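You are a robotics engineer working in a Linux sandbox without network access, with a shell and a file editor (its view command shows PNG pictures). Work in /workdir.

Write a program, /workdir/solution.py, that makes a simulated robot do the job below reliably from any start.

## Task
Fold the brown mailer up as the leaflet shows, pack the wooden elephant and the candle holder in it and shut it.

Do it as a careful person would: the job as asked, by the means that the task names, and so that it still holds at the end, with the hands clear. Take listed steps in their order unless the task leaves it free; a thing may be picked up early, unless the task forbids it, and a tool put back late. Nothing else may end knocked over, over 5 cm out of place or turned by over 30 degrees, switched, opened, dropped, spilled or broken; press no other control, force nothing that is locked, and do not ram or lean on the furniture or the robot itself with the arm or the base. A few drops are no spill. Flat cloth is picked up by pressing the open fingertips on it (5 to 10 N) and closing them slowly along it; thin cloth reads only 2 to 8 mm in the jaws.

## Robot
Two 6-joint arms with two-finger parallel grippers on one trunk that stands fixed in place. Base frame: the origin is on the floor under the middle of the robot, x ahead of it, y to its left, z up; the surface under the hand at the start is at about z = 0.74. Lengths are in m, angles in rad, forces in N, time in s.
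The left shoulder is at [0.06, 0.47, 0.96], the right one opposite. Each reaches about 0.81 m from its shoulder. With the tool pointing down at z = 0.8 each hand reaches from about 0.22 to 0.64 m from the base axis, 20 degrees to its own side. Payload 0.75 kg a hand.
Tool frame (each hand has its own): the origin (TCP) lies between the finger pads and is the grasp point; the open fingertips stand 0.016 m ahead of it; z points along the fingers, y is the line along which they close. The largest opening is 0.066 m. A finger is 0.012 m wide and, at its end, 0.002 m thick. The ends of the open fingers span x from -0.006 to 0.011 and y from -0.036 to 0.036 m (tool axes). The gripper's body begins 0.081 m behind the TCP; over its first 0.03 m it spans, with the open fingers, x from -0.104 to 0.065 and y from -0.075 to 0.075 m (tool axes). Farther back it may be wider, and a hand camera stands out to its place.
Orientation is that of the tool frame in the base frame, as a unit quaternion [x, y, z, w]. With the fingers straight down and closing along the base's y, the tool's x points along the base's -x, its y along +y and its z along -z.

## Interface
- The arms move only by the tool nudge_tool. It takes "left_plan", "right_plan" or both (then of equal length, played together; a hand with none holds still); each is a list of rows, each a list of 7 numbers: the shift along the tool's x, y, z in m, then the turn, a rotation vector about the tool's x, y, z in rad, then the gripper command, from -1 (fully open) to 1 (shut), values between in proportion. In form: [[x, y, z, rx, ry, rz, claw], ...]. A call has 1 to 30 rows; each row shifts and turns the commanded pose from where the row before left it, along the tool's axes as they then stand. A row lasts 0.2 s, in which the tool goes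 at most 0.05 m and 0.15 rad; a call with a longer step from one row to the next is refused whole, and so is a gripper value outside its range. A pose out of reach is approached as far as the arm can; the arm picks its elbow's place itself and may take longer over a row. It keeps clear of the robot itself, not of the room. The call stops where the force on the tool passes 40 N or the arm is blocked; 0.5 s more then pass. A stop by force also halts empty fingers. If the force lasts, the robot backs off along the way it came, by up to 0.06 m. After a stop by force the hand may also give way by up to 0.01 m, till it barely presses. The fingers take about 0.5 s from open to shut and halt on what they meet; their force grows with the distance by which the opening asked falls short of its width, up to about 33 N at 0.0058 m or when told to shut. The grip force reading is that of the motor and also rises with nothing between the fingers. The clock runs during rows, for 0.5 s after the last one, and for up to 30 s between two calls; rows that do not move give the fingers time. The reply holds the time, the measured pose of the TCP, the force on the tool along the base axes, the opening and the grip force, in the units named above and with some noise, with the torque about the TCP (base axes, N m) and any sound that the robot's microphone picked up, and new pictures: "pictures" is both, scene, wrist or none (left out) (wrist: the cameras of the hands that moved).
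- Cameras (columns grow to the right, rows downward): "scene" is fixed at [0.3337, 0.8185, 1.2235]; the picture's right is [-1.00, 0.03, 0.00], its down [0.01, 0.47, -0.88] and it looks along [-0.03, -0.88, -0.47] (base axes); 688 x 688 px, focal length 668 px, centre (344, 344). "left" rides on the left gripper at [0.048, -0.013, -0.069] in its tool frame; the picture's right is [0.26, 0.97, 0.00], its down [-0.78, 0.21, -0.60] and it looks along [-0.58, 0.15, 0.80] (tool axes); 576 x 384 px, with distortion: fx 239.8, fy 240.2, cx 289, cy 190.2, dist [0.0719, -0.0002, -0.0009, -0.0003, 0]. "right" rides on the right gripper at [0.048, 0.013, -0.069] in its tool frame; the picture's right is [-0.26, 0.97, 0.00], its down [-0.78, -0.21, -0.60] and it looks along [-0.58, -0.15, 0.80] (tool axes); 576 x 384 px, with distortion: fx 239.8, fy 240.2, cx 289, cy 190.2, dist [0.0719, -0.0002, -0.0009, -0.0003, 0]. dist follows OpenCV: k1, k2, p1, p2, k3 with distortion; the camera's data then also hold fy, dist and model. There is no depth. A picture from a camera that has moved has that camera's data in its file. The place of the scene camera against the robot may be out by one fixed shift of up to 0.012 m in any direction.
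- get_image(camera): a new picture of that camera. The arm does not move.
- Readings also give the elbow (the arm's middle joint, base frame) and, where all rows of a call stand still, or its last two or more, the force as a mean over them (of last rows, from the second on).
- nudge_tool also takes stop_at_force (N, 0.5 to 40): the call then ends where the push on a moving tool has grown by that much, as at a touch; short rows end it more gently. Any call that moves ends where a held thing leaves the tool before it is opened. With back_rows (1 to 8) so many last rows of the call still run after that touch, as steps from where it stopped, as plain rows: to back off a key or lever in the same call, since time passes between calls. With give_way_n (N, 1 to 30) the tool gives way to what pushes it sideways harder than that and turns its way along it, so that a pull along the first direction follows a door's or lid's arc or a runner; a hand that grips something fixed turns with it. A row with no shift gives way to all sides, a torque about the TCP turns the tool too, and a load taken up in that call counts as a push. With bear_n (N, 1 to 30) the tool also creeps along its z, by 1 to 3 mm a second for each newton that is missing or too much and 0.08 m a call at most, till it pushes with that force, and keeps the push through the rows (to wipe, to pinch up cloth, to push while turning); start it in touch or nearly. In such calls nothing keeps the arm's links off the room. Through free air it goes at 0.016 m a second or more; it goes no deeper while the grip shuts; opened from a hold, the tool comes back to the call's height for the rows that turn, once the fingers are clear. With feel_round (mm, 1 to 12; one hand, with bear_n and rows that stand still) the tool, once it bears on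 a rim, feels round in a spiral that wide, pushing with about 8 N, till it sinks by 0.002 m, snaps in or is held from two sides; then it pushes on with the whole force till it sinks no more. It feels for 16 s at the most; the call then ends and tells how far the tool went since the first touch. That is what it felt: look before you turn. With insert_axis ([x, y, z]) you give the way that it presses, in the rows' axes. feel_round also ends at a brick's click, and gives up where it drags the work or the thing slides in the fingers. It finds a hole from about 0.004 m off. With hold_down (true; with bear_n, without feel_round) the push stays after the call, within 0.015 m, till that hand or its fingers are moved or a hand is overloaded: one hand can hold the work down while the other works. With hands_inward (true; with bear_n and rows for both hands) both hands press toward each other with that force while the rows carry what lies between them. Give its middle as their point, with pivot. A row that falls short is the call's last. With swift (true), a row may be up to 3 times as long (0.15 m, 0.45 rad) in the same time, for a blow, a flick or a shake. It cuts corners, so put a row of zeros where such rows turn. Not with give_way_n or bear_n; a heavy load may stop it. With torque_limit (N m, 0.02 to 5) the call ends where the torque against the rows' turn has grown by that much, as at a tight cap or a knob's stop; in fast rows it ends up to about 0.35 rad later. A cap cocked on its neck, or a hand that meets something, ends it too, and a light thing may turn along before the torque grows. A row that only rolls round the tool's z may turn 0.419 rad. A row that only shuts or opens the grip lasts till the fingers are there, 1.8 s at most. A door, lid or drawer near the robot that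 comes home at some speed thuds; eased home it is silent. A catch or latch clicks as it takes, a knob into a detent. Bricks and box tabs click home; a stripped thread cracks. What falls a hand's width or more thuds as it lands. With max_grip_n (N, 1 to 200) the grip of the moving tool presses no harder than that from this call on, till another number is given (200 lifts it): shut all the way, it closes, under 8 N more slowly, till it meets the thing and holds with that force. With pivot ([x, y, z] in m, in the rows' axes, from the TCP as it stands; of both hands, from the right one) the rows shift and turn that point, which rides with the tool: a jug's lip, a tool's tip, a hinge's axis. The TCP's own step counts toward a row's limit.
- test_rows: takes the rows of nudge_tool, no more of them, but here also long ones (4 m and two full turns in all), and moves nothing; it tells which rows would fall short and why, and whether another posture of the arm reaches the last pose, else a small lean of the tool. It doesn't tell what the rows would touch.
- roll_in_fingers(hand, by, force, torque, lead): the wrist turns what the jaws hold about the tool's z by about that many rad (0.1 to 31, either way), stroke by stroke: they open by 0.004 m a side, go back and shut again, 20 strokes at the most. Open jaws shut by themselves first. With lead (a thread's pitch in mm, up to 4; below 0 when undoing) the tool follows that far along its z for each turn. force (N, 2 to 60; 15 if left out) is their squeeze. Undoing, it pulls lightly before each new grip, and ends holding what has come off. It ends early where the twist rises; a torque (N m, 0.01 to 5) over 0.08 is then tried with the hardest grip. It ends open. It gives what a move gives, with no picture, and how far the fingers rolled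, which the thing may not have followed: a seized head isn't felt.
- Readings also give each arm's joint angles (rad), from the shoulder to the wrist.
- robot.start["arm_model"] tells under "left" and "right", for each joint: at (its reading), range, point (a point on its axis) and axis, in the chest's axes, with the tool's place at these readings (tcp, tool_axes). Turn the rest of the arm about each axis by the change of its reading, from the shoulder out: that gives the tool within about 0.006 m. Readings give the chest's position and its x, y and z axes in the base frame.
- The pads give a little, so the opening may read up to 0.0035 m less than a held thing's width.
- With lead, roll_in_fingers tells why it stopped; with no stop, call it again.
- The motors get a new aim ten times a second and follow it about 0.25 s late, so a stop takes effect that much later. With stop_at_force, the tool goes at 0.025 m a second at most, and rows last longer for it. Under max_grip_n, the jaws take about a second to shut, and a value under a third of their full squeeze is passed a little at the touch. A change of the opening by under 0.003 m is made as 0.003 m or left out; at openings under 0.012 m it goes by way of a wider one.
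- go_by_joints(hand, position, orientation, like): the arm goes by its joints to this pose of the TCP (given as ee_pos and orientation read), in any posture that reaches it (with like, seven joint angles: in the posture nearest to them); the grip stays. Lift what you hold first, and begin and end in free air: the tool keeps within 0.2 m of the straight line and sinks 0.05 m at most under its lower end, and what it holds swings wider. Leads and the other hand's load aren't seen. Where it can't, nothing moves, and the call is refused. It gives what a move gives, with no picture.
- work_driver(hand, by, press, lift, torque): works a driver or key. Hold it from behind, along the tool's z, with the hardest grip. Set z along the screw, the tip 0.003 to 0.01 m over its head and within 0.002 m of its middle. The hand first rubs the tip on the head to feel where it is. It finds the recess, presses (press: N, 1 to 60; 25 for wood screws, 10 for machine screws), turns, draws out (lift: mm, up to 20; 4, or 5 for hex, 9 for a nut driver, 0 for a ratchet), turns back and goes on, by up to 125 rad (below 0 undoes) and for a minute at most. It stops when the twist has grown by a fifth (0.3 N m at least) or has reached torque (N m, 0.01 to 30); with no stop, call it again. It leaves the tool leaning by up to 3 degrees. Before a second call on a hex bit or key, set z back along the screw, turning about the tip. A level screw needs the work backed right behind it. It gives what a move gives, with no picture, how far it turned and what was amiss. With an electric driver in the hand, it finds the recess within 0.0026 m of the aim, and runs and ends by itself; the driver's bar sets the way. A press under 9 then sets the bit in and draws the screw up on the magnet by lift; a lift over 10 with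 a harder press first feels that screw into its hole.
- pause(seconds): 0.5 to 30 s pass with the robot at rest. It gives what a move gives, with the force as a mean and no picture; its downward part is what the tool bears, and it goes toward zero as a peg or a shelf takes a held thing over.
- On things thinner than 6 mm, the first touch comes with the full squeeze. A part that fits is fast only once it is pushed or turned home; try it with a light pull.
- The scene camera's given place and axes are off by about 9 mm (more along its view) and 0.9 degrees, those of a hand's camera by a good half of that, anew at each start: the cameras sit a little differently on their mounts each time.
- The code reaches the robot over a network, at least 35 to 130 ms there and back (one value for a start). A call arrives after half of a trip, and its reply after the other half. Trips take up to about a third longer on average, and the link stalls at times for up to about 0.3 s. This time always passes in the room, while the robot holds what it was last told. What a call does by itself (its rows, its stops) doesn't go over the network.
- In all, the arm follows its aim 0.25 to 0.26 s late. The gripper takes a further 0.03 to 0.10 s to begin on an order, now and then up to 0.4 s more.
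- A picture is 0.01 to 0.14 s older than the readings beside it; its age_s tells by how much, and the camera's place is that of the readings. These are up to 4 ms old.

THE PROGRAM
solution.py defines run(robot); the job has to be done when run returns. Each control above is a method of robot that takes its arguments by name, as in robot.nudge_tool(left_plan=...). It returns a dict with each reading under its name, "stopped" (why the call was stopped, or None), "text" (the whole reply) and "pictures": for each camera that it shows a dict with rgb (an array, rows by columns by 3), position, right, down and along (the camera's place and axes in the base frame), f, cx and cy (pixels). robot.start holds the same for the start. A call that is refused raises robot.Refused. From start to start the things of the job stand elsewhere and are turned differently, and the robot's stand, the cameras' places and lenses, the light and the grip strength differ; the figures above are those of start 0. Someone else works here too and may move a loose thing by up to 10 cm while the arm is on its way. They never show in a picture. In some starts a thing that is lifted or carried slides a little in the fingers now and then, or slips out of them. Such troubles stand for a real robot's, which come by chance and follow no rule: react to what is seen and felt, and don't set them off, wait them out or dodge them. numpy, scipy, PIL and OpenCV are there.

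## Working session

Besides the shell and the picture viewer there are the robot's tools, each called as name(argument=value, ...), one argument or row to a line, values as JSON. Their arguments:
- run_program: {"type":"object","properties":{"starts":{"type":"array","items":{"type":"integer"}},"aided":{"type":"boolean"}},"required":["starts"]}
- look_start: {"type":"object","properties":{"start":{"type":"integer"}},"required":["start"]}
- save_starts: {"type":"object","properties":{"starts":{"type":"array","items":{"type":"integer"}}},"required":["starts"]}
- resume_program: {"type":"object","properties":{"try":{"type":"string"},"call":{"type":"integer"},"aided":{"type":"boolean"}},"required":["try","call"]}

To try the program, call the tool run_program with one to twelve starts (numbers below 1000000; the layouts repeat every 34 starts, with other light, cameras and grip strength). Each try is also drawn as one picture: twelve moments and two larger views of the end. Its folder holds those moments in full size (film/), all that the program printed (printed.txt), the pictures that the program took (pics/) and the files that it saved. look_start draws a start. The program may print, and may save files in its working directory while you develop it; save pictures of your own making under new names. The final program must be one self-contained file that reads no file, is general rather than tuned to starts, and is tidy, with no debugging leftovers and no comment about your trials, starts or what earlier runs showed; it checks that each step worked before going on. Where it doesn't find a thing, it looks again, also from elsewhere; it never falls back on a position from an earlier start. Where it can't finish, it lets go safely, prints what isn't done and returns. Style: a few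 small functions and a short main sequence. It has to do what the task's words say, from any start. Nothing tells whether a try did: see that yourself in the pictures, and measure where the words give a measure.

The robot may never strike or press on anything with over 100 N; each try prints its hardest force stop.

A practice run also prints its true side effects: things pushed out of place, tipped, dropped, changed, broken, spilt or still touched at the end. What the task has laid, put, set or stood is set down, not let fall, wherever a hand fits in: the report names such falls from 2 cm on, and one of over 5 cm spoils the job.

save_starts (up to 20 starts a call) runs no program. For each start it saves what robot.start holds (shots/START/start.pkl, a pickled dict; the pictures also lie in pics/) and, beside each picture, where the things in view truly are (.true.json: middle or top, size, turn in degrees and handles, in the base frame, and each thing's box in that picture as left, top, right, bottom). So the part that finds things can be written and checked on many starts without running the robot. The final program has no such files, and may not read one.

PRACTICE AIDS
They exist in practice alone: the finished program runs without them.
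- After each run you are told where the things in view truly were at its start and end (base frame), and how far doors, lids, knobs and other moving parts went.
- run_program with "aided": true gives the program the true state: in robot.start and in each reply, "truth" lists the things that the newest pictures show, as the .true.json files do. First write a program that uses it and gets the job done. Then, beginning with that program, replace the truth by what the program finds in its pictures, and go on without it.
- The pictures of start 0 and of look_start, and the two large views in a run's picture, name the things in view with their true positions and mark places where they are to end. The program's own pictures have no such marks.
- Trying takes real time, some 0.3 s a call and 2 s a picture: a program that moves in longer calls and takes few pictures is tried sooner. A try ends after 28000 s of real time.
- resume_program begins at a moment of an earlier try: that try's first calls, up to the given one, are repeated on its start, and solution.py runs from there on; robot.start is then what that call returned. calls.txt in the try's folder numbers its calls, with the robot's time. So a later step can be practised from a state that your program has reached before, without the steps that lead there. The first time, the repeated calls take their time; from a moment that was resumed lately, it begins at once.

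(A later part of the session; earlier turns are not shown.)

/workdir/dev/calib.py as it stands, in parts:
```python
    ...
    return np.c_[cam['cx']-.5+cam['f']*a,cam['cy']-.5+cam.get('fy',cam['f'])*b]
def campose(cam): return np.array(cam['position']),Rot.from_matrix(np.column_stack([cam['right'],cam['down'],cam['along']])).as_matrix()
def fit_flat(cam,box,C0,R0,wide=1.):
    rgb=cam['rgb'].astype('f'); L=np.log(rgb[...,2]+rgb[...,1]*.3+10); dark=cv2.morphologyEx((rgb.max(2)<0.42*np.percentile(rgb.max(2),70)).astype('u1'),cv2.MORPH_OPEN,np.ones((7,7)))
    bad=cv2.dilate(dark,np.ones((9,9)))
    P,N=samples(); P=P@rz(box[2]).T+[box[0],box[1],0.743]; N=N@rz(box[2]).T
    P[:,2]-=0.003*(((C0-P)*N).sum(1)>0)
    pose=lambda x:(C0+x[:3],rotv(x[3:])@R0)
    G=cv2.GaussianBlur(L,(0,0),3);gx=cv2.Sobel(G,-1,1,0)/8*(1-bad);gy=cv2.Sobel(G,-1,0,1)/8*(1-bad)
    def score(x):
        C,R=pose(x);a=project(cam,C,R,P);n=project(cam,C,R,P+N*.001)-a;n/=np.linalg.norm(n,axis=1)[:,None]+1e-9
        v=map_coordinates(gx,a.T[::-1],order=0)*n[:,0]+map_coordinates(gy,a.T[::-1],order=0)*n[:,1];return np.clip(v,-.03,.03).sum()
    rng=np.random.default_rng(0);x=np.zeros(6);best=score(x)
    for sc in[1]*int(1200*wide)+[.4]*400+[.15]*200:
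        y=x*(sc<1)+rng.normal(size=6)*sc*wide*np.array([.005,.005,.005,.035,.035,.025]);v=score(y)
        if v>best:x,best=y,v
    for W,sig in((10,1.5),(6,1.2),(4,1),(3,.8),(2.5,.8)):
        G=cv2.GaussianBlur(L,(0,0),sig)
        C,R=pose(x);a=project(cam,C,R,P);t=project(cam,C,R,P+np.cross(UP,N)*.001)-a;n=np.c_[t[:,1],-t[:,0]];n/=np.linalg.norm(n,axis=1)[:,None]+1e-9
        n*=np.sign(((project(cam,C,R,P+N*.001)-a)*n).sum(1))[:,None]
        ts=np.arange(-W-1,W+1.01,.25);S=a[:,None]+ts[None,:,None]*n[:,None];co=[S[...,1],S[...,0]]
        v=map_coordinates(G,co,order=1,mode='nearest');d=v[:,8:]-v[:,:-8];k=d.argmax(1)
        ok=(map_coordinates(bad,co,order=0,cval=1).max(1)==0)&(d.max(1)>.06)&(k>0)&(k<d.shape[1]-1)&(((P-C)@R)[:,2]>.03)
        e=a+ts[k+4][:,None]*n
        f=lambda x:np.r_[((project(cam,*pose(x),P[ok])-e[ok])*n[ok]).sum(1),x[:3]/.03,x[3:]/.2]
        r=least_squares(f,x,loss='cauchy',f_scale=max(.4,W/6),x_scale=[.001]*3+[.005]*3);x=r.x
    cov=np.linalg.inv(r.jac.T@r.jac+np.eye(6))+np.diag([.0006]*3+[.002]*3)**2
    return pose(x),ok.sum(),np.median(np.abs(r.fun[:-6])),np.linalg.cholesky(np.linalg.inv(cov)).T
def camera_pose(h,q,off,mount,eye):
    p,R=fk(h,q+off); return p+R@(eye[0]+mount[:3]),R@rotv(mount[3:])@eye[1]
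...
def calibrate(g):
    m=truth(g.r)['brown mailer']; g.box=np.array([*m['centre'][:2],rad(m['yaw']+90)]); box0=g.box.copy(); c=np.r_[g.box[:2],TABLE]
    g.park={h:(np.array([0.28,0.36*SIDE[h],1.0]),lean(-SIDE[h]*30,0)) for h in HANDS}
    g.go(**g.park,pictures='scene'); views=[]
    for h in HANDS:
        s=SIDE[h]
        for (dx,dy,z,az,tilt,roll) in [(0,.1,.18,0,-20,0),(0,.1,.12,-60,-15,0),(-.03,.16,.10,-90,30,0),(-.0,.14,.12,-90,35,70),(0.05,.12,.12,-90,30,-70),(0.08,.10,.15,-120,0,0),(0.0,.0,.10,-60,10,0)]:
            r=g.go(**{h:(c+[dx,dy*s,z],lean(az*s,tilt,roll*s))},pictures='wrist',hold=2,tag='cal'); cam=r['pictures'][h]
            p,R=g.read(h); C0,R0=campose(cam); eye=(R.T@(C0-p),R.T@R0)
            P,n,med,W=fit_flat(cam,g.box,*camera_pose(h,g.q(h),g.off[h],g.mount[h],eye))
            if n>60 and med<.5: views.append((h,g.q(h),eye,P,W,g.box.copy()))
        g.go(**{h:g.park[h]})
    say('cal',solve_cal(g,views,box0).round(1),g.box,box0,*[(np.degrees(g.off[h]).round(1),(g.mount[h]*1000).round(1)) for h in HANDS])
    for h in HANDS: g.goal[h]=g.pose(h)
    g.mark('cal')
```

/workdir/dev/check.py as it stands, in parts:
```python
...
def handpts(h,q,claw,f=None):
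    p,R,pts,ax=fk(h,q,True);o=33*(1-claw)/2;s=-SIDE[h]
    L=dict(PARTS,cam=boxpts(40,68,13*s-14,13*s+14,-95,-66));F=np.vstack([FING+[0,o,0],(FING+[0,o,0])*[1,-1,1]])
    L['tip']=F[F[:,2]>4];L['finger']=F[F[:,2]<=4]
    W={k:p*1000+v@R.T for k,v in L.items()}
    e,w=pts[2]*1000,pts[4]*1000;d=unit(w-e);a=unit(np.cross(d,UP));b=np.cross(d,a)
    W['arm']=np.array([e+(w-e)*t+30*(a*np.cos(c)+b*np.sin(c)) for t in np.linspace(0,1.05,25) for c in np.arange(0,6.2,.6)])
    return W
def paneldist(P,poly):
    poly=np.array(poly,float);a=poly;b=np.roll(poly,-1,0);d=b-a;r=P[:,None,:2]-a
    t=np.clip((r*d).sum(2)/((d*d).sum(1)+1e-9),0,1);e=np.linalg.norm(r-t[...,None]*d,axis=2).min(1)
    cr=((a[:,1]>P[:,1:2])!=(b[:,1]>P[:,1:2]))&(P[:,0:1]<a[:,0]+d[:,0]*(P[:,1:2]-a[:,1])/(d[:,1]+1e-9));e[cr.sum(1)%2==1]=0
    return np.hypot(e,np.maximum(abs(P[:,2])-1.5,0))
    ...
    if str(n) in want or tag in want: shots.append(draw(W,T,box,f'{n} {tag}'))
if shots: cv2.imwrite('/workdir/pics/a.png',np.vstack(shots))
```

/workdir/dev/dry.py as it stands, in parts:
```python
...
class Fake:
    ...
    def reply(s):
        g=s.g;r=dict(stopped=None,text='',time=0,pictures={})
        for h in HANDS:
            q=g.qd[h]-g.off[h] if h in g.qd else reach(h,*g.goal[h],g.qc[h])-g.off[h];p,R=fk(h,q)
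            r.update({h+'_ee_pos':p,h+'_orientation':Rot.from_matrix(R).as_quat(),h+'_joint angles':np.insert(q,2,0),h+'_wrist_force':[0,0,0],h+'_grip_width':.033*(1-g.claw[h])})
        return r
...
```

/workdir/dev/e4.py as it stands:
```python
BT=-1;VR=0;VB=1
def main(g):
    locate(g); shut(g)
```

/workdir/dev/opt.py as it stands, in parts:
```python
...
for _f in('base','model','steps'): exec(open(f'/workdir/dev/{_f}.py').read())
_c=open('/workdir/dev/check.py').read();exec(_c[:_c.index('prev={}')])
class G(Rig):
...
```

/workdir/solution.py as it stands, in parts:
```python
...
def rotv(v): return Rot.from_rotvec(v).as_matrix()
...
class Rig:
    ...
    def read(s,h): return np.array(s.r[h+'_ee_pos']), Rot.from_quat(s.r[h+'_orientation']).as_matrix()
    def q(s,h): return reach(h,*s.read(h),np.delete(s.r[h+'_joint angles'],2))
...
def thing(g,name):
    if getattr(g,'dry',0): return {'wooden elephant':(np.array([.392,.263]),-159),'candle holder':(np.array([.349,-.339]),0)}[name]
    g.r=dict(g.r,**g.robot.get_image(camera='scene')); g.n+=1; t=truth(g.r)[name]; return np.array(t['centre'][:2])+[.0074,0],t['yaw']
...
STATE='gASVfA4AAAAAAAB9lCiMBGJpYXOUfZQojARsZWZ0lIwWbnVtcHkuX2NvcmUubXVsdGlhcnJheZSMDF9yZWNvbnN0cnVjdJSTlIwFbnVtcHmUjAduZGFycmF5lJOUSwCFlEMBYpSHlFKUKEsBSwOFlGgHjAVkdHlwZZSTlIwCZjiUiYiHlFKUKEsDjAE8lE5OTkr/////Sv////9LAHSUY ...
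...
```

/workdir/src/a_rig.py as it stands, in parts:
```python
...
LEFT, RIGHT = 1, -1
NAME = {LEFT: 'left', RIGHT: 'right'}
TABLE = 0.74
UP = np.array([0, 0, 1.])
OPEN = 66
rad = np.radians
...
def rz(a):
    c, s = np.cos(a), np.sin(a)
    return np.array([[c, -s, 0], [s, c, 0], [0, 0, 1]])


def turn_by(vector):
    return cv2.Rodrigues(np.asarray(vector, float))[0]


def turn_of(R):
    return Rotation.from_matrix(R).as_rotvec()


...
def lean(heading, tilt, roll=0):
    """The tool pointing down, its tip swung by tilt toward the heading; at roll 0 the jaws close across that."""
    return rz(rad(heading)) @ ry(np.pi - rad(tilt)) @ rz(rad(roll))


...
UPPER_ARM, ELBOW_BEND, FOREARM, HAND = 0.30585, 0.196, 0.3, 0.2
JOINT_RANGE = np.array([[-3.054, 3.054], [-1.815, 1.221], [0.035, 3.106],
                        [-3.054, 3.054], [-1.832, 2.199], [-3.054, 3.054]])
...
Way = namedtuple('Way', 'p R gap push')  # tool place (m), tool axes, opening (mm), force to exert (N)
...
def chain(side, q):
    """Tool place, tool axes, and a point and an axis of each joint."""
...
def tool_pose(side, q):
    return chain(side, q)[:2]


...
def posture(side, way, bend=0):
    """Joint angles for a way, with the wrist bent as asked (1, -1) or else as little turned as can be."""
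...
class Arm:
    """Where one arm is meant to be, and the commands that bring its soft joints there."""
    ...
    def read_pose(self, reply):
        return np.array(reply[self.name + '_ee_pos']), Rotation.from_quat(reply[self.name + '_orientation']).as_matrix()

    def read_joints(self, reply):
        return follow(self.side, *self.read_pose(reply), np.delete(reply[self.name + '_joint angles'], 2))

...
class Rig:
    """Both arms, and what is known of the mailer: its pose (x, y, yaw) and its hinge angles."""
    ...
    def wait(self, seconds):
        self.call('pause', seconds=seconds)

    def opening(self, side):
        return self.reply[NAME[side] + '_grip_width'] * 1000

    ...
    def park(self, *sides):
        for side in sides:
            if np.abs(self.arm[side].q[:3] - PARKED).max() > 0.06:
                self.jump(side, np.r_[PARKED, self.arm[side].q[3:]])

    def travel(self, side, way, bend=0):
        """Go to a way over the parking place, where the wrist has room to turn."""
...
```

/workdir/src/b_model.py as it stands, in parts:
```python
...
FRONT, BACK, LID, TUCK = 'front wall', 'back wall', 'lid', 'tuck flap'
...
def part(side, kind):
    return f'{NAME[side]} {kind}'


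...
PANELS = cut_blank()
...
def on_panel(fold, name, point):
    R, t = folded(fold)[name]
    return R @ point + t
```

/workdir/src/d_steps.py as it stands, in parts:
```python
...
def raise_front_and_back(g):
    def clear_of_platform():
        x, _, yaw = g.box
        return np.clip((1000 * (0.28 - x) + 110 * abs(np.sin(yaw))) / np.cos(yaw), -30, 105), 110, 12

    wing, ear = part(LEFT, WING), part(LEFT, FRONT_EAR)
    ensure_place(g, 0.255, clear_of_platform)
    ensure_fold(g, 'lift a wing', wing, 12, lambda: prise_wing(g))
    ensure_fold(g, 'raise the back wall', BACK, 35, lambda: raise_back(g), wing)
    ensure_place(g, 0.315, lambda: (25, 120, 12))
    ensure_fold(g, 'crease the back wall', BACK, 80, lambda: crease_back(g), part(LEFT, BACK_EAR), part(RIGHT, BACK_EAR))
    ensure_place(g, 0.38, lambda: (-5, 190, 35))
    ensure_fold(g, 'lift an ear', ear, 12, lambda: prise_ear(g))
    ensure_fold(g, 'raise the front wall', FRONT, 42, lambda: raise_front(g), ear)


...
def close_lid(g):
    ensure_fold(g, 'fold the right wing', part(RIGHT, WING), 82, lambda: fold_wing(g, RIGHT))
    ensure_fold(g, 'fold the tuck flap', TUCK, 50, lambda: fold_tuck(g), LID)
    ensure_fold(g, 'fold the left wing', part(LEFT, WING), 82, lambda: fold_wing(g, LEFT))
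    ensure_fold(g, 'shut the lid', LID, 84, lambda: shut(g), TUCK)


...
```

```bash
cd /workdir; cat > src/c_vision.py <<'E'


# ---------------------------------------------------------------- pictures

Thing = namedtuple('Thing', 'name width height long berth')  # width in the jaws, and its place (v) in the mailer
THINGS = Thing('candle holder', 52, 20, False, 29), Thing('wooden elephant', 44, 17, True, 35)


class Shot:
    """A picture, with the place and the axes of its camera as well as they are known."""

    def __init__(self, g, side=0):
        self.lens = g.reply['pictures'][NAME.get(side, 'scene')]
        self.rgb, self.side = self.lens['rgb'], side
        self.C = np.array(self.lens['position'])
        self.R = Rotation.from_matrix(np.column_stack([self.lens[k] for k in ('right', 'down', 'along')])).as_matrix()
        if side:
            arm = g.arm[side]
            p, R = arm.read_pose(g.reply)
            self.q, self.eye = arm.read_joints(g.reply), (R.T @ (self.C - p), R.T @ self.R)
            self.C, self.R = self.pose_for(arm.offset, arm.mount)

    def pose_for(self, offset, mount):
        p, R = tool_pose(self.side, self.q + offset)
        return p + R @ (self.eye[0] + mount[:3]), R @ turn_by(mount[3:]) @ self.eye[1]


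def shoot(g, side=0):
    if side:
        g.wait(0.5)
    g.call('get_image', camera=NAME.get(side, 'scene'))
    return Shot(g, side)


def viewpoint(g, side, heading, tilt, u=10):
    R = lean(heading, tilt)
    return g.way(side, np.array([u, 0, 30]) + R @ [55, 0, -224], R, OPEN)


def views(g):
    shots = []
    u = 40 if g.fold[BACK] < 70 else 10
    for side in NAME:
        if side != g.holder:
            g.travel(side, viewpoint(g, side, -95, 20, u), 1)
            shots.append(shoot(g, side))
            g.jump(side, posture(side, viewpoint(g, side, -45, 8, u), 1))
            shots.append(shoot(g, side))
            g.park(side)
    return shots + [shoot(g)]


SURVEY = ((315, 80, 180, 0, -20, 0), (315, 80, 120, -60, -15, 0), (285, 140, 100, -90, 30, 0), (315, 120, 120, -90, 35, 70),
          (365, 100, 120, -90, 30, -70), (385, 80, 150, -120, 0, 0), (315, 20, 100, -60, 10, 0), (330, 110, 230, -95, 20, 0),
          (320, 0, 170, -90, 8, 170))


def survey_shots(g):
    g.park(LEFT, RIGHT)
    shots = [shoot(g)]
    for side in NAME:
        for x, y, z, heading, tilt, roll in SURVEY:
            way = Way(np.array([x, y * side, z]) / 1000 + TABLE * UP, lean(heading * side, tilt, roll * side), OPEN, None)
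            g.jump(side, posture(side, way))
            shots.append(shoot(g, side))
        g.park(side)
    return shots
E
cat > dev/hook.py <<'E'

# ======== dev hooks
import pickle,sys,time,base64
np.set_printoptions(precision=4,suppress=True,linewidth=200)
OUT=open('out.txt','w');ALL=open('all.txt','w');LOG=[];DATA=[];T0=time.time()
def say(*a): print(*a,file=OUT,flush=True);print(*a,file=ALL,flush=True)
_print=print
def print(*a): say('>>',*a);_print(*a)
SHORT={'front wall':'F','back wall':'B','left front ear':'lfe','right front ear':'rfe','left back ear':'lbe','right back ear':'rbe','left outer wall':'lo','left wall top':'lt','left inner wall':'li','right outer wall':'ro','right wall top':'rt','right inner wall':'ri','lid':'lid','left lid wing':'lw','right lid wing':'rw','tuck flap':'tk'}
CENTRE={'front wall':(-89.5,0),'back wall':(89.6,0),'lid':(177.4,0),'tuck flap':(261.8,0)}
for s_ in NAME:
    for k_,(u_,v_) in {'outer wall':(0,123.9),'wall top':(0,157.8),'inner wall':(0,191.1),'back ear':(88.3,116),'front ear':(-88.4,116),'lid wing':(178.4,104.4)}.items(): CENTRE[part(s_,k_)]=(u_,v_*s_)
def truth(r): return {t['name'].replace('brown mailer ',''):t for t in r.get('truth',[])}
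def true_box(T,fold):
    A=[(0,0,0)] if 'brown mailer' in T else [];B=[T['brown mailer']['centre']] if A else []
    for k,c in CENTRE.items():
        ch=[k]
        while PANELS[ch[-1]].parent!='floor': ch.append(PANELS[ch[-1]].parent)
        if all(x in T for x in ch): A.append(on_panel(fold,k,(*c,0))/1000);B.append(T[k]['centre'])
    if len(A)<3: return np.array([*T['brown mailer']['centre'][:2],rad(T['brown mailer']['yaw']+90)])
    A=np.array(A)[:,:2]@[1,1j];B=np.array(B)[:,:2]@[1,1j];a=np.angle(((B-B.mean())*np.conj(A-A.mean())).sum());t=B.mean()-A.mean()*np.exp(1j*a);return np.array([t.real,t.imag,a])
def mine(g,p):
    x,y,a=g.warp;q=rz(a)[:2,:2]@(np.array(p[:2])-[.33,0])+[.33+x,y];return np.r_[q,p[2]+a] if len(p)>2 else q
_call=Rig.call
def call(g,tool,**kw):
    g.n=getattr(g,'n',0)+1
    f=sys._getframe(1)
    while f.f_code.co_filename!=call.__code__.co_filename or f.f_code.co_name in('play','move','go','braced','jump','park','travel','grip','wait','shoot','<lambda>'): f=f.f_back
    tag=f'{f.f_code.co_name}:{f.f_lineno}'
    try: why=_call(g,tool,**kw)
    except g.robot.Refused as e: _print(f'#{g.n} {tag} refused',str(e)[:100],file=ALL);raise
    r=g.reply;o=f'#{g.n} {tag}';big=0
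    if tool=='get_image':
        g.seen=getattr(g,'seen',{});g.seen.update(truth(r))
    else:
        for s,a in g.arm.items():
            if a.name+'_plan' in kw:
                e=(tool_pose(s,a.read_joints(r)+a.offset)[0]-a.way.p)*1000;big=max(big,abs(e).max()*(len(kw[a.name+'_plan'])<30))
                o+=f" |{a.name[0]} e{e.round().astype(int)} F{np.round(r[a.name+'_wrist_force']).astype(int)} w{g.opening(s):.0f}"
        x=[l[:100] for l in r['text'].split('\n') if not l.startswith(('time','left_','right_','chest','left joints','right joints','stop'))]
        T=truth(r);now={SHORT[k]:round(T[k]['now']) for k in SHORT if k in T};old=getattr(g,'told',{});ch={k:v for k,v in now.items() if abs(v-old.get(k,0))>2};g.told=dict(old,**ch)
        o+=' '+why[:110]+' '.join(x)+' || '+' '.join(f'{k}={v}' for k,v in ch.items())
        say(o) if why or x or big>12 else _print(o,file=ALL,flush=True)
    LOG.append(dict(n=g.n,tag=tag,time=r.get('time'),reply={k:v for k,v in r.items() if k not in('pictures','text')}))
    return why
Rig.call=call
def keep(g,what):
    if LOG: LOG[-1]['state']=pickle.dumps({k:({s:a.__dict__ for s,a in v.items()} if k=='arm' else v) for k,v in g.__dict__.items() if k not in('robot','reply')})
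def packshot(s):
    d={k:v for k,v in s.__dict__.items() if k in('C','R','q','eye','side')};d['lens']={k:v for k,v in s.lens.items() if k!='rgb'};d['sum']=int(s.rgb[::16,::16].sum());return d
def foldline(f,old={}): return ' '.join(f'{SHORT[k]}={v:.0f}' for k,v in f.items() if abs(v-old.get(k,0))>2)
_run=run
def run(robot):
    try:
        if STATE:
            g=Rig(robot);d=pickle.loads(base64.b64decode(STATE))
            for s,a in d.pop('arm').items(): g.arm[s].__dict__.update(a)
            g.__dict__.update(d);main(g)
        else: _run(robot)
    except Exception as e:
        import traceback; say(repr(e),[f.name+':'+str(f.lineno) for f in traceback.extract_tb(e.__traceback__)])
    say('real time %.0f'%(time.time()-T0),'sim',[r['time'] for r in LOG if r['time']][-1:]);pickle.dump(LOG,open('log.pkl','wb'));pickle.dump(DATA,open('data.pkl','wb'))
E
python - <<'E'
c=open('/workdir/dev/calib.py').read()
c=c[:c.index('def campose')]+c[c.index('def fit_flat'):c.index('def camera_pose')]
c=c.replace('rotv(','turn_by(')
c+='''
def survey(g):
    T=truth(g.reply);g.box=true_box(T,g.fold);box0=g.box.copy();g.seen={};shots=survey_shots(g);V=[]
    T=dict(g.seen);DATA.append(dict(kind='survey',shots=[packshot(s) for s in shots],T=T,n=g.n))
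    for s in shots[1:]:
        P,n,med,W=fit_flat(s.lens,g.box,s.C,s.R)
        if n>60 and med<.5: V.append((s,P,W))
    def f(x):
        o=[]
        for s,(C,R),W in V:
            k=3+12*(s.side<0); Cm,Rm=s.pose_for(x[k:k+6],x[k+6:k+12]); Q=rz(x[2]-box0[2])
            o.append(W@np.r_[Cm-Q@(C-[box0[0],box0[1],0])-[x[0],x[1],0],turn_of(Rm@(Q@R).T)])
        return np.r_[np.ravel(o),(x[:3]-box0)/[.03,.03,.1],x[3:]/np.tile([.025,.015,.015,.04,.04,.04,.004,.004,.004,.007,.007,.007],2)]
    r=least_squares(f,np.r_[box0,np.zeros(24)],loss='soft_l1',f_scale=2); x=r.x; g.box=x[:3].copy()
    for i,s in enumerate(NAME):
        a=g.arm[s];a.offset=x[3+12*i:9+12*i];a.mount=x[9+12*i:15+12*i];a.q=a.q+a.offset;a.way=Way(*tool_pose(s,a.q),a.gap,np.zeros(3))
    g.warp=np.r_[0,0,x[2]-box0[2]];g.warp[:2]=x[:2]-mine(g,box0)[:2];DATA[-1].update(warp=g.warp,x=x)
    say('cal',len(V),np.sqrt((r.fun[:-27].reshape(-1,6)**2).mean(1)).round(1),box0,g.warp,*[np.degrees(g.arm[s].offset).round(1) for s in NAME]);keep(g,'cal')
def look(g,*watched):
    g.seen={};shots=views(g);T=dict(g.seen);old=dict(g.fold);box=g.box
    g.fold.update({k:T[k]['now'] for k in g.fold if k in T});g.box=mine(g,true_box(T,g.fold))
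    DATA.append(dict(kind='look',shots=[packshot(s) for s in shots],T=T,n=g.n,watched=watched,prior=(box,old),post=(g.box,dict(g.fold)),holder=g.holder,latched=g.latched))
    say(f'#{g.n} look',(g.box*[1000,1000,57.3]).round(1),'tilt %d'%T['brown mailer']['tilt'] if T.get('brown mailer',{}).get('tilt') else '',foldline(g.fold,old),*['?'+SHORT[k] for k in watched if k not in T]);keep(g,'look')
def thing_truth(g,thing,shots):
    t=g.seen[thing.name];DATA.append(dict(kind='thing',name=thing.name,shots=[packshot(s) for s in shots],T=dict(g.seen),n=g.n));return mine(g,t['centre'][:2]),t['yaw']+np.degrees(g.warp[2])
def search(g,thing):
    r=thing_truth(g,thing,[shoot(g)]);keep(g,'');return r
def spot_thing(g,thing,side): return thing_truth(g,thing,[shoot(g,side)])
def is_packed(g,thing):
    p=search(g,thing)[0];say('  ',thing.name,((p-g.box[:2])*1000).round());return np.all(np.abs(p-g.box[:2])<[.045,.07])
'''
open('/workdir/dev/truthlook.py','w').write(c)
E
cat > dev/mk.sh <<'E'
#!/bin/bash
# mk.sh [run call] : builds solution.py with dev hooks (dev/extra.py names the extra hook files); with run/call resumes dev/e4.py main
cd /workdir; cat src/a_rig.py src/b_model.py src/c_vision.py src/d_steps.py dev/hook.py $(cat dev/extra.txt) > solution.py
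if [ -n "$1" ]; then python - >> solution.py <<P
import pickle,glob,base64
L=pickle.load(open(glob.glob('runs/$1*/log.pkl')[0],'rb'));print('STATE=%r'%base64.b64encode([r for r in L if r['n']==$2][-1]['state']).decode())
P
cat dev/e4.py >> solution.py; else echo STATE=None >> solution.py; fi
E
echo dev/truthlook.py > dev/extra.txt
cat > dev/dry2.py <<'E'
# kinematic dry run over layouts: reach, joint limits, platform, hands
import sys,os,pickle,json,glob,numpy as np
from scipy.spatial import cKDTree
os.chdir('/workdir');exec(''.join(open(f'src/{f}.py').read() for f in('a_rig','b_model','c_vision','d_steps')))
_c=open('dev/check.py').read();fk=lambda h,q,full=False:chain(h,q);SIDE={1:1,-1:-1};unit=lambda v:v/np.linalg.norm(v);exec(_c[:_c.index('def paneldist')])
class Fake:
    Refused=KeyboardInterrupt
    def __init__(s,n): s.start=pickle.load(open(f'shots/{n}/start.pkl','rb'))
def call(g,tool,**kw):
    g.n+=1;r=dict(stopped=None,text='',pictures={})
    for s,a in g.arm.items():
        p,R=tool_pose(s,a.q);r.update({a.name+'_ee_pos':p,a.name+'_orientation':Rotation.from_matrix(R).as_quat(),a.name+'_joint angles':np.insert(a.q,2,0),a.name+'_grip_width':max(a.gap,g.held)/1000})
    g.reply=r;return ''
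Rig.call=call
worst={}
def check(g,s,q,gap,other):
    f=sys._getframe(1);names=[]
    while f: names.append((f.f_code.co_name,f.f_lineno));f=f.f_back
    tag=[n for n in names if n[0] not in('aims','move','go','braced','jump','park','travel','grip','<lambda>')][0]
    W=handpts(s,q,1-gap/33)
    def note(k,d,lim):
        if d<lim and d<worst.get((tag,NAME[s][0]+k),(99,))[0]: worst[tag,NAME[s][0]+k]=(round(d),g.layout)
    note('.limit',np.degrees(min((q-JOINT_RANGE[:,0]).min(),(JOINT_RANGE[:,1]-q).min())),7);note('.elbow',np.degrees(q[2]-ELBOW_BEND),20)
    for k,P in W.items(): note('.'+k+'/plat',np.hypot(np.maximum(P[:,0]-175,0),np.maximum(P[:,2]-830,0)).min(),12)
    if other is not None: note('.hands',cKDTree(np.vstack(list(W.values()))).query(np.vstack(list(handpts(-s,other.q,1-other.gap/33).values())),distance_upper_bound=30)[0].min(),20)
_aims=Arm.aims;_jump=Rig.jump
def aims(a,way,count):
    r=_aims(a,way,count);check(G,a.side,a.q,way.gap,G.arm[-a.side] if FULL else None);return r
def jump(g,s,q,splits=3):
    q0=g.arm[s].q;_jump(g,s,q)
    for t in(.5,.75,1): check(g,s,q0+(q-q0)*t,g.arm[s].gap,g.arm[-s] if FULL else None)
Arm.aims=aims;Rig.jump=jump;shoot=lambda g,side=0:None
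def look(g,*w): views(g)
def ensure(g,what,done,action,*w):
    g.held=46 if 'aside' in what or 'pack' in what else 2
    try: action()
    except Blocked as e:
        import traceback;print('layout',g.layout,what,e,[f'{f.name}:{f.lineno}' for f in traceback.extract_tb(e.__traceback__)][1:4]);g.park(1,-1)
    if 'aside' in what: g.things[what[8:-6]]=(np.array([.31,.45*np.sign(g.things[what[8:-6]][0][1])]),g.things[what[8:-6]][1])
    if 'latch' in what: g.latched+=1
    if w: g.fold[w[0]]={'raise the back wall':47,'raise the front wall':53,'fold the tuck flap':62}.get(what,20 if 'lift' in what else 50 if 'raise' in what else 88)
    g.held=0;look(g)
    if not FULL and 'slide' in what: raise StopIteration
search=lambda g,t:g.things[t.name];spot_thing=lambda g,t,s:g.things[t.name]
for n in map(int,sys.argv[2:]):
    FULL=sys.argv[1]=='full';T={t['name']:t for f in glob.glob(f'shots/{n}/pics/*.true.json') for t in json.load(open(f))['things']}
    G=g=Rig(Fake(n));g.n=0;g.layout=n;g.held=0;m=T['brown mailer'];g.box=np.array([*m['centre'][:2],rad(m['yaw']+90)]);g.things={t.name:(np.array(T[t.name]['centre'][:2]),T[t.name]['yaw']) for t in THINGS}
    try:
        if FULL: survey_shots(g)
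        else: g.park(1,-1)
        for st in clear_table,raise_front_and_back,fold_ears,fold_sides,pack_things,close_lid: st(g)
        print('calls',g.n)
    except StopIteration: pass
for k,v in worst.items(): print(*k[0],k[1],v)
E
time python dev/dry2.py full 5;  time python dev/dry2.py start $(seq 0 33)
```

```text
calls 556
slide 500 l.rail/plat (2, 5)
slide 500 r.rail/plat (2, 5)
slide 500 r.hands (5, 5)
slide 501 l.rail/plat (2, 5)
slide 501 r.rail/plat (2, 5)
prise 570 l.hands (18, 5)
prise 571 r.hands (18, 5)
raise_front 637 l.limit (3, 5)
raise_front 641 l.hands (14, 5)
square_back 682 l.limit (5, 5)
square_back 683 l.limit (5, 5)
raise_side 707 l.hands (20, 5)
roll_side 728 l.hands (13, 5)
roll_side 730 l.hands (11, 5)
roll_side 732 l.hands (19, 5)
roll_side 733 l.hands (19, 5)
roll_side 734 l.hands (19, 5)
roll_side 735 l.hands (19, 5)
raise_side 707 r.hands (20, 5)
roll_side 728 r.hands (13, 5)
roll_side 730 r.hands (11, 5)
roll_side 732 r.hands (19, 5)
roll_side 733 r.hands (19, 5)
roll_side 734 r.hands (19, 5)
roll_side 735 r.hands (19, 5)
shut 861 l.elbow (17, 5)
real	0m14.661s
user	0m14.608s
sys	0m0.144s
Traceback (most recent call last):
  File "/workdir/dev/dry2.py", line 51, in <module>
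    for st in clear_table,raise_front_and_back,fold_ears,fold_sides,pack_things,close_lid: st(g)
                                                                                           ~~^^^
  File "<string>", line 900, in clear_table
  File "/workdir/dev/dry2.py", line 42, in ensure
    g.held=0;look(g)
             ~~~~^^^
  File "/workdir/dev/dry2.py", line 33, in look
    def look(g,*w): views(g)
                    ~~~~~^^^
  File "<string>", line 438, in views
  File "<string>", line 331, in travel
  File "<string>", line 146, in posture
  File "<string>", line 113, in postures
Blocked: out of reach

real	0m5.495s
user	0m5.558s
sys	0m0.083s
```

```bash
cd /workdir; python - <<'E'
s=open('src/c_vision.py').read()
old=s[s.index('def viewpoint'):s.index('def views')]
s=s.replace(old,'''def viewpoint(g, side, heading, tilt, u):
    R = lean(heading * side, tilt)
    return Way(np.array([np.clip(g.box[0], 0.26, 0.38) + u / 1000, 0, TABLE + 0.03]) + R @ [0.055, 0, -0.24], R, OPEN, None)


''')
open('src/c_vision.py','w').write(s)
s=open('src/d_steps.py').read()
s=s.replace("/ np.cos(yaw), -30, 105), 110, 12","/ np.cos(yaw), 45, 100), 118, 14").replace("(25, 120, 12)","(35, 120, 14)")
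open('src/d_steps.py','w').write(s)
E
python dev/dry2.py start $(seq 0 39)
```

```text
layout 25 slide the blank into place out of reach ['<lambda>:895', 'slide:492', 'travel:331']
slide 493 r.rail/plat (8, 19)
slide 500 r.rail/plat (12, 35)
slide 493 l.rail/plat (0, 4)
slide 500 l.rail/plat (6, 4)
slide 493 l.limit (5, 7)
```

```bash
cd /workdir; ls; ls dev src; wc -l src/*.py dev/*.py dev/*.sh; cat src/a_rig.py
```

```text
dev
pics
runs
shots
solution.py
src
start0
tab.py
dev:
at.sh
base.py
cal.pkl
calib.py
check.py
core.py
crop.py
dry.py
dry2.py
e1.py
e2.py
e3.py
e4.py
e5.py
errfit.py
extra.txt
geo.py
hook.py
kp.py
last.sh
lib0.py
mk.sh
model.py
mont.py
o.sh
opt.py
steps.py
templ.py
truthlook.py
vis0.py

src:
a_rig.py
b_model.py
c_vision.py
d_steps.py
   340 src/a_rig.py
    53 src/b_model.py
    67 src/c_vision.py
   494 src/d_steps.py
   193 dev/base.py
    73 dev/calib.py
    65 dev/check.py
    90 dev/core.py
     7 dev/crop.py
    27 dev/dry.py
    54 dev/dry2.py
    12 dev/e1.py
    18 dev/e2.py
     7 dev/e3.py
     3 dev/e4.py
    16 dev/e5.py
    31 dev/errfit.py
    30 dev/geo.py
    62 dev/hook.py
    14 dev/kp.py
    34 dev/lib0.py
    21 dev/model.py
    11 dev/mont.py
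    47 dev/opt.py
   540 dev/steps.py
    35 dev/templ.py
    73 dev/truthlook.py
    83 dev/vis0.py
     7 dev/at.sh
     1 dev/last.sh
     8 dev/mk.sh
     2 dev/o.sh
  2518 total
"""Fold the mailer, pack the elephant and the candle holder, and shut it.

Places on the mailer are in its own frame, in mm: the origin lies under the middle of its floor, u points to the
lid, v to the left, w up. Hinge angles are in degrees from flat. A side is 1 (left) or -1 (right); every move is
written for the left hand and mirrored for the right.
"""
import re
from collections import namedtuple
from contextlib import contextmanager, suppress
from copy import copy

import cv2
import numpy as np
from scipy.ndimage import map_coordinates
from scipy.optimize import least_squares
from scipy.spatial.transform import Rotation

LEFT, RIGHT = 1, -1
NAME = {LEFT: 'left', RIGHT: 'right'}
TABLE = 0.74
UP = np.array([0, 0, 1.])
OPEN = 66
rad = np.radians


class Blocked(Exception):
    """A move was stopped, or lies out of reach."""


class Unfinished(Exception):
    """A step of the job has failed for good."""


# ---------------------------------------------------------------- geometry

def cos(degrees):
    return np.cos(rad(degrees))


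def sin(degrees):
    return np.sin(rad(degrees))


def ry(a):
    c, s = np.cos(a), np.sin(a)
    return np.array([[c, 0, s], [0, 1, 0], [-s, 0, c]])


def rz(a):
    c, s = np.cos(a), np.sin(a)
    return np.array([[c, -s, 0], [s, c, 0], [0, 0, 1]])


def turn_by(vector):
    return cv2.Rodrigues(np.asarray(vector, float))[0]


def turn_of(R):
    return Rotation.from_matrix(R).as_rotvec()


def wrap(a):
    return (a + np.pi) % (2 * np.pi) - np.pi


def lean(heading, tilt, roll=0):
    """The tool pointing down, its tip swung by tilt toward the heading; at roll 0 the jaws close across that."""
    return rz(rad(heading)) @ ry(np.pi - rad(tilt)) @ rz(rad(roll))


# ---------------------------------------------------------------- the arms

UPPER_ARM, ELBOW_BEND, FOREARM, HAND = 0.30585, 0.196, 0.3, 0.2
JOINT_RANGE = np.array([[-3.054, 3.054], [-1.815, 1.221], [0.035, 3.106],
                        [-3.054, 3.054], [-1.832, 2.199], [-3.054, 3.054]])
JOINT_STIFFNESS = np.array([100, 265, 265, 40, 70, 25.])
PARKED = np.array([0.55, -0.3, 1.95])

Way = namedtuple('Way', 'p R gap push')  # tool place (m), tool axes, opening (mm), force to exert (N)


def shoulder(side):
    return np.array([0.06, 0.47 * side, 0.96])


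def chain(side, q):
    """Tool place, tool axes, and a point and an axis of each joint."""
    turret = rz(-side * q[0])
    elbow = shoulder(side) + turret @ ry(q[1] + ELBOW_BEND) @ UP * UPPER_ARM
    forearm = turret @ ry(q[1] + q[2])
    wrist = elbow + forearm @ UP * FOREARM
    fork = forearm @ rz(-side * q[3])
    R = fork @ ry(q[4]) @ rz(-side * q[5])
    points = [shoulder(side), shoulder(side), elbow, elbow, wrist, wrist]
    axes = [-side * UP, turret[:, 1], turret[:, 1], -side * forearm[:, 2], fork[:, 1], -side * R[:, 2]]
    return wrist + R @ UP * HAND, R, np.array(points), np.array(axes)


def tool_pose(side, q):
    return chain(side, q)[:2]


def jacobian(side, q):
    p, _, points, axes = chain(side, q)
    return np.c_[np.cross(axes, p - points), axes].T


def postures(side, p, R):
    """Both sets of joint angles for a tool pose: the wrist bent one way, and the other."""
    w = p - R[:, 2] * HAND - shoulder(side)
    c = (w @ w - UPPER_ARM ** 2 - FOREARM ** 2) / (2 * UPPER_ARM * FOREARM)
    if abs(c) > 1:
        raise Blocked('out of reach')
    bend, heading = np.arccos(c), np.arctan2(w[1], w[0])
    upper = np.arctan2(np.hypot(w[0], w[1]), w[2]) - np.arctan2(FOREARM * np.sin(bend), UPPER_ARM + FOREARM * c)
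    arm = [-side * heading, upper - ELBOW_BEND, bend + ELBOW_BEND]
    M = (rz(heading) @ ry(upper + bend)).T @ R
    a, b = -side * np.arctan2(M[1, 2], M[0, 2]), -side * np.arctan2(M[2, 1], -M[2, 0])
    pitch = np.arccos(np.clip(M[2, 2], -1, 1))
    return np.r_[arm, a, pitch, b], np.r_[arm, wrap(a + np.pi), -pitch, wrap(b + np.pi)]


def follow(side, p, R, start):
    """Joint angles for a pose, near those given; the lean gives a little where the wrist is stretched straight."""
    exact = min(postures(side, p, R), key=lambda q: np.abs(q - start).sum())
    if abs(exact[4]) > 0.3 and abs(exact[3] - start[3]) < 0.6:
        return exact
    q, weight = np.r_[exact[:3], start[3:]], np.array([50, 50, 50, 1, 1, 1.])
    for _ in range(25):
        at, axes = tool_pose(side, q)
        J = jacobian(side, q) * weight[:, None]
        A, b = J.T @ J + 1e-3 * np.eye(6), J.T @ (np.r_[p - at, turn_of(R @ axes.T)] * weight)
        stay = max(0, 0.3 - abs(q[4])) ** 2
        A[3, 3] += stay
        b[3] += stay * (start[3] - q[3])
        change = np.linalg.solve(A, b)
        size = np.abs(change).max()
        if size < 1e-5:
            break
        q = q + change * min(1, 0.4 / size)
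    return q


def posture(side, way, bend=0):
    """Joint angles for a way, with the wrist bent as asked (1, -1) or else as little turned as can be."""
    both = postures(side, way.p, way.R)
    if bend:
        return both[bend < 0]
    q = min(both, key=lambda q: abs(q[3]) + 0.7 * abs(q[5]))
    if abs(q[4]) > 0.3:
        return q
    return follow(side, way.p, way.R, np.r_[q[:3], 0, q[4] * np.cos(q[3]), wrap(q[3] + q[5])])


def joint_lead(q):
    """How far each joint's command has to lead it, against weight and friction, running down and running up."""
    _, R, _, axes = chain(RIGHT, q)
    hang = np.cross(UP, R[:, 2])
    fore = 3.7 * np.sin(q[1] + q[2])
    upper = 5.2 * np.sin(q[1] + ELBOW_BEND) + fore
    sag = np.array([0, 3.7 * upper, 1.8 * fore, 5.5 * hang @ axes[3], 5 * hang @ axes[4], 0])
    rub = np.array([2.8, 3 * abs(upper), 2.4 * abs(fore), 3.2, 3.5, 3.2])
    return (-sag - rub) / 1000, (rub - sag) / 1000


class Arm:
    """Where one arm is meant to be, and the commands that bring its soft joints there."""

    def __init__(self, side, reply):
        self.side, self.name = side, NAME[side]
        self.offset = np.zeros(6)  # true joint angles less the read ones
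        self.mount = np.zeros(6)   # shift and turn of the camera on the hand
        self.gap = OPEN
        self.settle(reply)

    def read_pose(self, reply):
        return np.array(reply[self.name + '_ee_pos']), Rotation.from_quat(reply[self.name + '_orientation']).as_matrix()

    def read_joints(self, reply):
        return follow(self.side, *self.read_pose(reply), np.delete(reply[self.name + '_joint angles'], 2))

    def rebase(self, reply):
        """After a stop, the robot counts its rows from the pose that it reads."""
        q = self.read_joints(reply)
        self.told = self.read_pose(reply)
        p, R = tool_pose(self.side, q + np.mean(joint_lead(q), 0))
        self.bias = p - self.told[0], R @ self.told[1].T

    def settle(self, reply):
        """Take the arm's present place for its aim."""
        self.rebase(reply)
        self.q = self.read_joints(reply) + self.offset
        self.lead = np.mean(joint_lead(self.q), 0)
        self.way = Way(*tool_pose(self.side, self.q), self.gap, np.zeros(3))

    def command(self, q, push):
        """The joint command that brings the arm on to q and makes it push."""
        low, high = joint_lead(q)
        run = q - self.q
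        self.lead = self.lead + np.clip(np.where(run > 0, high, low) - self.lead, -8 * abs(run), 8 * abs(run))
        self.q = q
        return q - self.offset + self.lead + jacobian(self.side, q)[:3].T @ push / JOINT_STIFFNESS

    def aim(self):
        return (*tool_pose(self.side, self.command(self.q, self.way.push)), self.gap)

    def rows_needed(self, way, step, turn):
        far, round_ = np.linalg.norm(way.p - self.way.p), np.linalg.norm(turn_of(self.way.R.T @ way.R))
        return int(np.ceil(max(1, far * 1000 / step, round_ / turn) - 1e-6))

    def aims(self, way, count):
        """The commanded poses along a straight line to the way."""
        old, aims = self.way, []
        turn = turn_of(old.R.T @ way.R)
        for t in np.arange(1, count + 1) / count:
            q = follow(self.side, old.p + t * (way.p - old.p), old.R @ turn_by(t * turn), self.q)
            if np.any(np.abs(q - self.offset - JOINT_RANGE.mean(1)) > np.ptp(JOINT_RANGE, axis=1) / 2 - 0.02):
                raise Blocked(f'a joint of the {self.name} arm is at its end')
            command = self.command(q, old.push + t * (way.push - old.push))
            aims.append((*tool_pose(self.side, command), old.gap + t * (way.gap - old.gap)))
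        self.way = way
        return aims

    def row(self, p, R, gap):
        at, axes = self.told
        shift, turn = axes.T @ (p - self.bias[0] - at), turn_of(axes.T @ self.bias[1].T @ R)
        share = min(1, 0.0495 / (np.linalg.norm(shift) + 1e-9), 0.149 / (np.linalg.norm(turn) + 1e-9))
        self.told, self.gap = (at + axes @ shift * share, axes @ turn_by(turn * share)), gap
        return [*(shift * share).tolist(), *(turn * share).tolist(), float(np.clip(1 - 2 * gap / OPEN, -1, 1))]


class Rig:
    """Both arms, and what is known of the mailer: its pose (x, y, yaw) and its hinge angles."""

    def __init__(self, robot):
        self.robot, self.reply = robot, robot.start
        self.arm = {side: Arm(side, robot.start) for side in NAME}
        self.box, self.fold = np.zeros(3), dict.fromkeys(list(PANELS)[1:], 0.)
        self.holder = 0   # the side whose hand holds the front wall
        self.clicks = 0   # clicks heard
        self.latched = 0  # side walls that have clicked home

    def call(self, tool, **arguments):
        self.reply = getattr(self.robot, tool)(**arguments)
        self.clicks += sum(line.count('click') for line in re.findall('heard:.*', self.reply['text']))
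        return self.reply.get('stopped') or ''

    def wait(self, seconds):
        self.call('pause', seconds=seconds)

    def opening(self, side):
        return self.reply[NAME[side] + '_grip_width'] * 1000

    def way(self, side, at, R, gap=0, finger=0, push=(0, 0, 0), tip=(2, 0, 16)):
        """The way that puts the tool's tip, or that of one finger (1, -1), at a place on the mailer."""
        mirror = np.diag([1, side, 1])
        frame = rz(self.box[2]) @ mirror
        tcp = np.array(at, float) - R @ (np.array(tip, float) + [0, finger * gap / 2, 0])
        return Way(np.r_[self.box[:2], TABLE] + frame @ tcp / 1000, frame @ R @ mirror, gap, frame @ np.array(push, float))

    def shifted(self, side, way, by, gap=None, push=(0, 0, 0)):
        frame = rz(self.box[2]) @ np.diag([1, side, 1])
        return Way(way.p + frame @ by / 1000, way.R, way.gap if gap is None else gap, frame @ push)

    def go(self, side, *ways, **options):
        self.move({side: ways}, **options)

    def braced(self, side, *ways, **options):
        """Push along the ways while the other hand, which holds the mailer, pushes back."""
        hold = self.arm[-side].way
        back = [hold._replace(push=hold.push * UP - 0.7 * way.push * [1, 1, 0]) for way in ways]
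        self.move({side: ways, -side: back}, **options)

    def move(self, ways, step=30, turn=0.1, hold=1, **options):
        """Lead each hand through its ways, at most step (mm) and turn (rad) a row, and rest for hold rows."""
        aims = {side: [] for side in ways}
        arms = {side: copy(arm) for side, arm in self.arm.items()}
        for targets in zip(*ways.values()):
            count = max(arms[side].rows_needed(way, step, turn) for side, way in zip(ways, targets))
            for side, way in zip(ways, targets):
                aims[side] += arms[side].aims(way, count)
        self.arm = arms
        self.play({side: poses + poses[-1:] * hold for side, poses in aims.items()}, **options)

    def play(self, aims, **options):
        while any(aims.values()):
            left = len(next(iter(aims.values())))
            plans = {NAME[s] + '_plan': [self.arm[s].row(*aim) for aim in poses[:30]] for s, poses in aims.items()}
            why, done = self.call('nudge_tool', **plans, **options), 30
            if 'left the tool' in why:
                done = int(re.search(r'row (\d+)', why).group(1)) - 1
                for side, arm in self.arm.items():
                    aims.setdefault(side, [arm.aim()] * left)
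                    arm.rebase(self.reply)
            elif why:
                self.halt(why)
            aims = {side: poses[done:] for side, poses in aims.items()}

    def halt(self, why):
        for arm in self.arm.values():
            arm.settle(self.reply)
        raise Blocked(why)

    def jump(self, side, q, splits=3):
        """Go by the joints, through free air."""
        arm = self.arm[side]
        before = arm.q, arm.lead
        command = arm.command(q, np.zeros(3))
        p, R = tool_pose(side, command)
        try:
            why = self.call('go_by_joints', hand=arm.name, position=p.tolist(), like=np.insert(command, 2, 0).tolist(),
                            orientation=Rotation.from_matrix(R).as_quat().tolist())
        except self.robot.Refused as refusal:
            arm.q, arm.lead = before
            if not splits:
                raise Blocked(str(refusal))
            self.jump(side, (arm.q + q) / 2, splits - 1)
            return self.jump(side, q, splits - 1)
        arm.told, arm.bias = (p, R), (np.zeros(3), np.eye(3))
        arm.way = Way(*tool_pose(side, q), arm.gap, np.zeros(3))
        if why:
            self.halt(why)

    def park(self, *sides):
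        for side in sides:
            if np.abs(self.arm[side].q[:3] - PARKED).max() > 0.06:
                self.jump(side, np.r_[PARKED, self.arm[side].q[3:]])

    def travel(self, side, way, bend=0):
        """Go to a way over the parking place, where the wrist has room to turn."""
        q = posture(side, way, bend)
        self.park(side)
        if np.abs(q[3:] - self.arm[side].q[3:]).max() > 0.3:
            self.jump(side, np.r_[PARKED, q[3:]])
        self.jump(side, q)
        self.grip(side, way.gap, hold=1)

    def grip(self, side, gap, hold=4, **options):
        if gap != self.arm[side].gap or options:
            self.go(side, self.arm[side].way._replace(gap=gap), hold=hold, **options)
```

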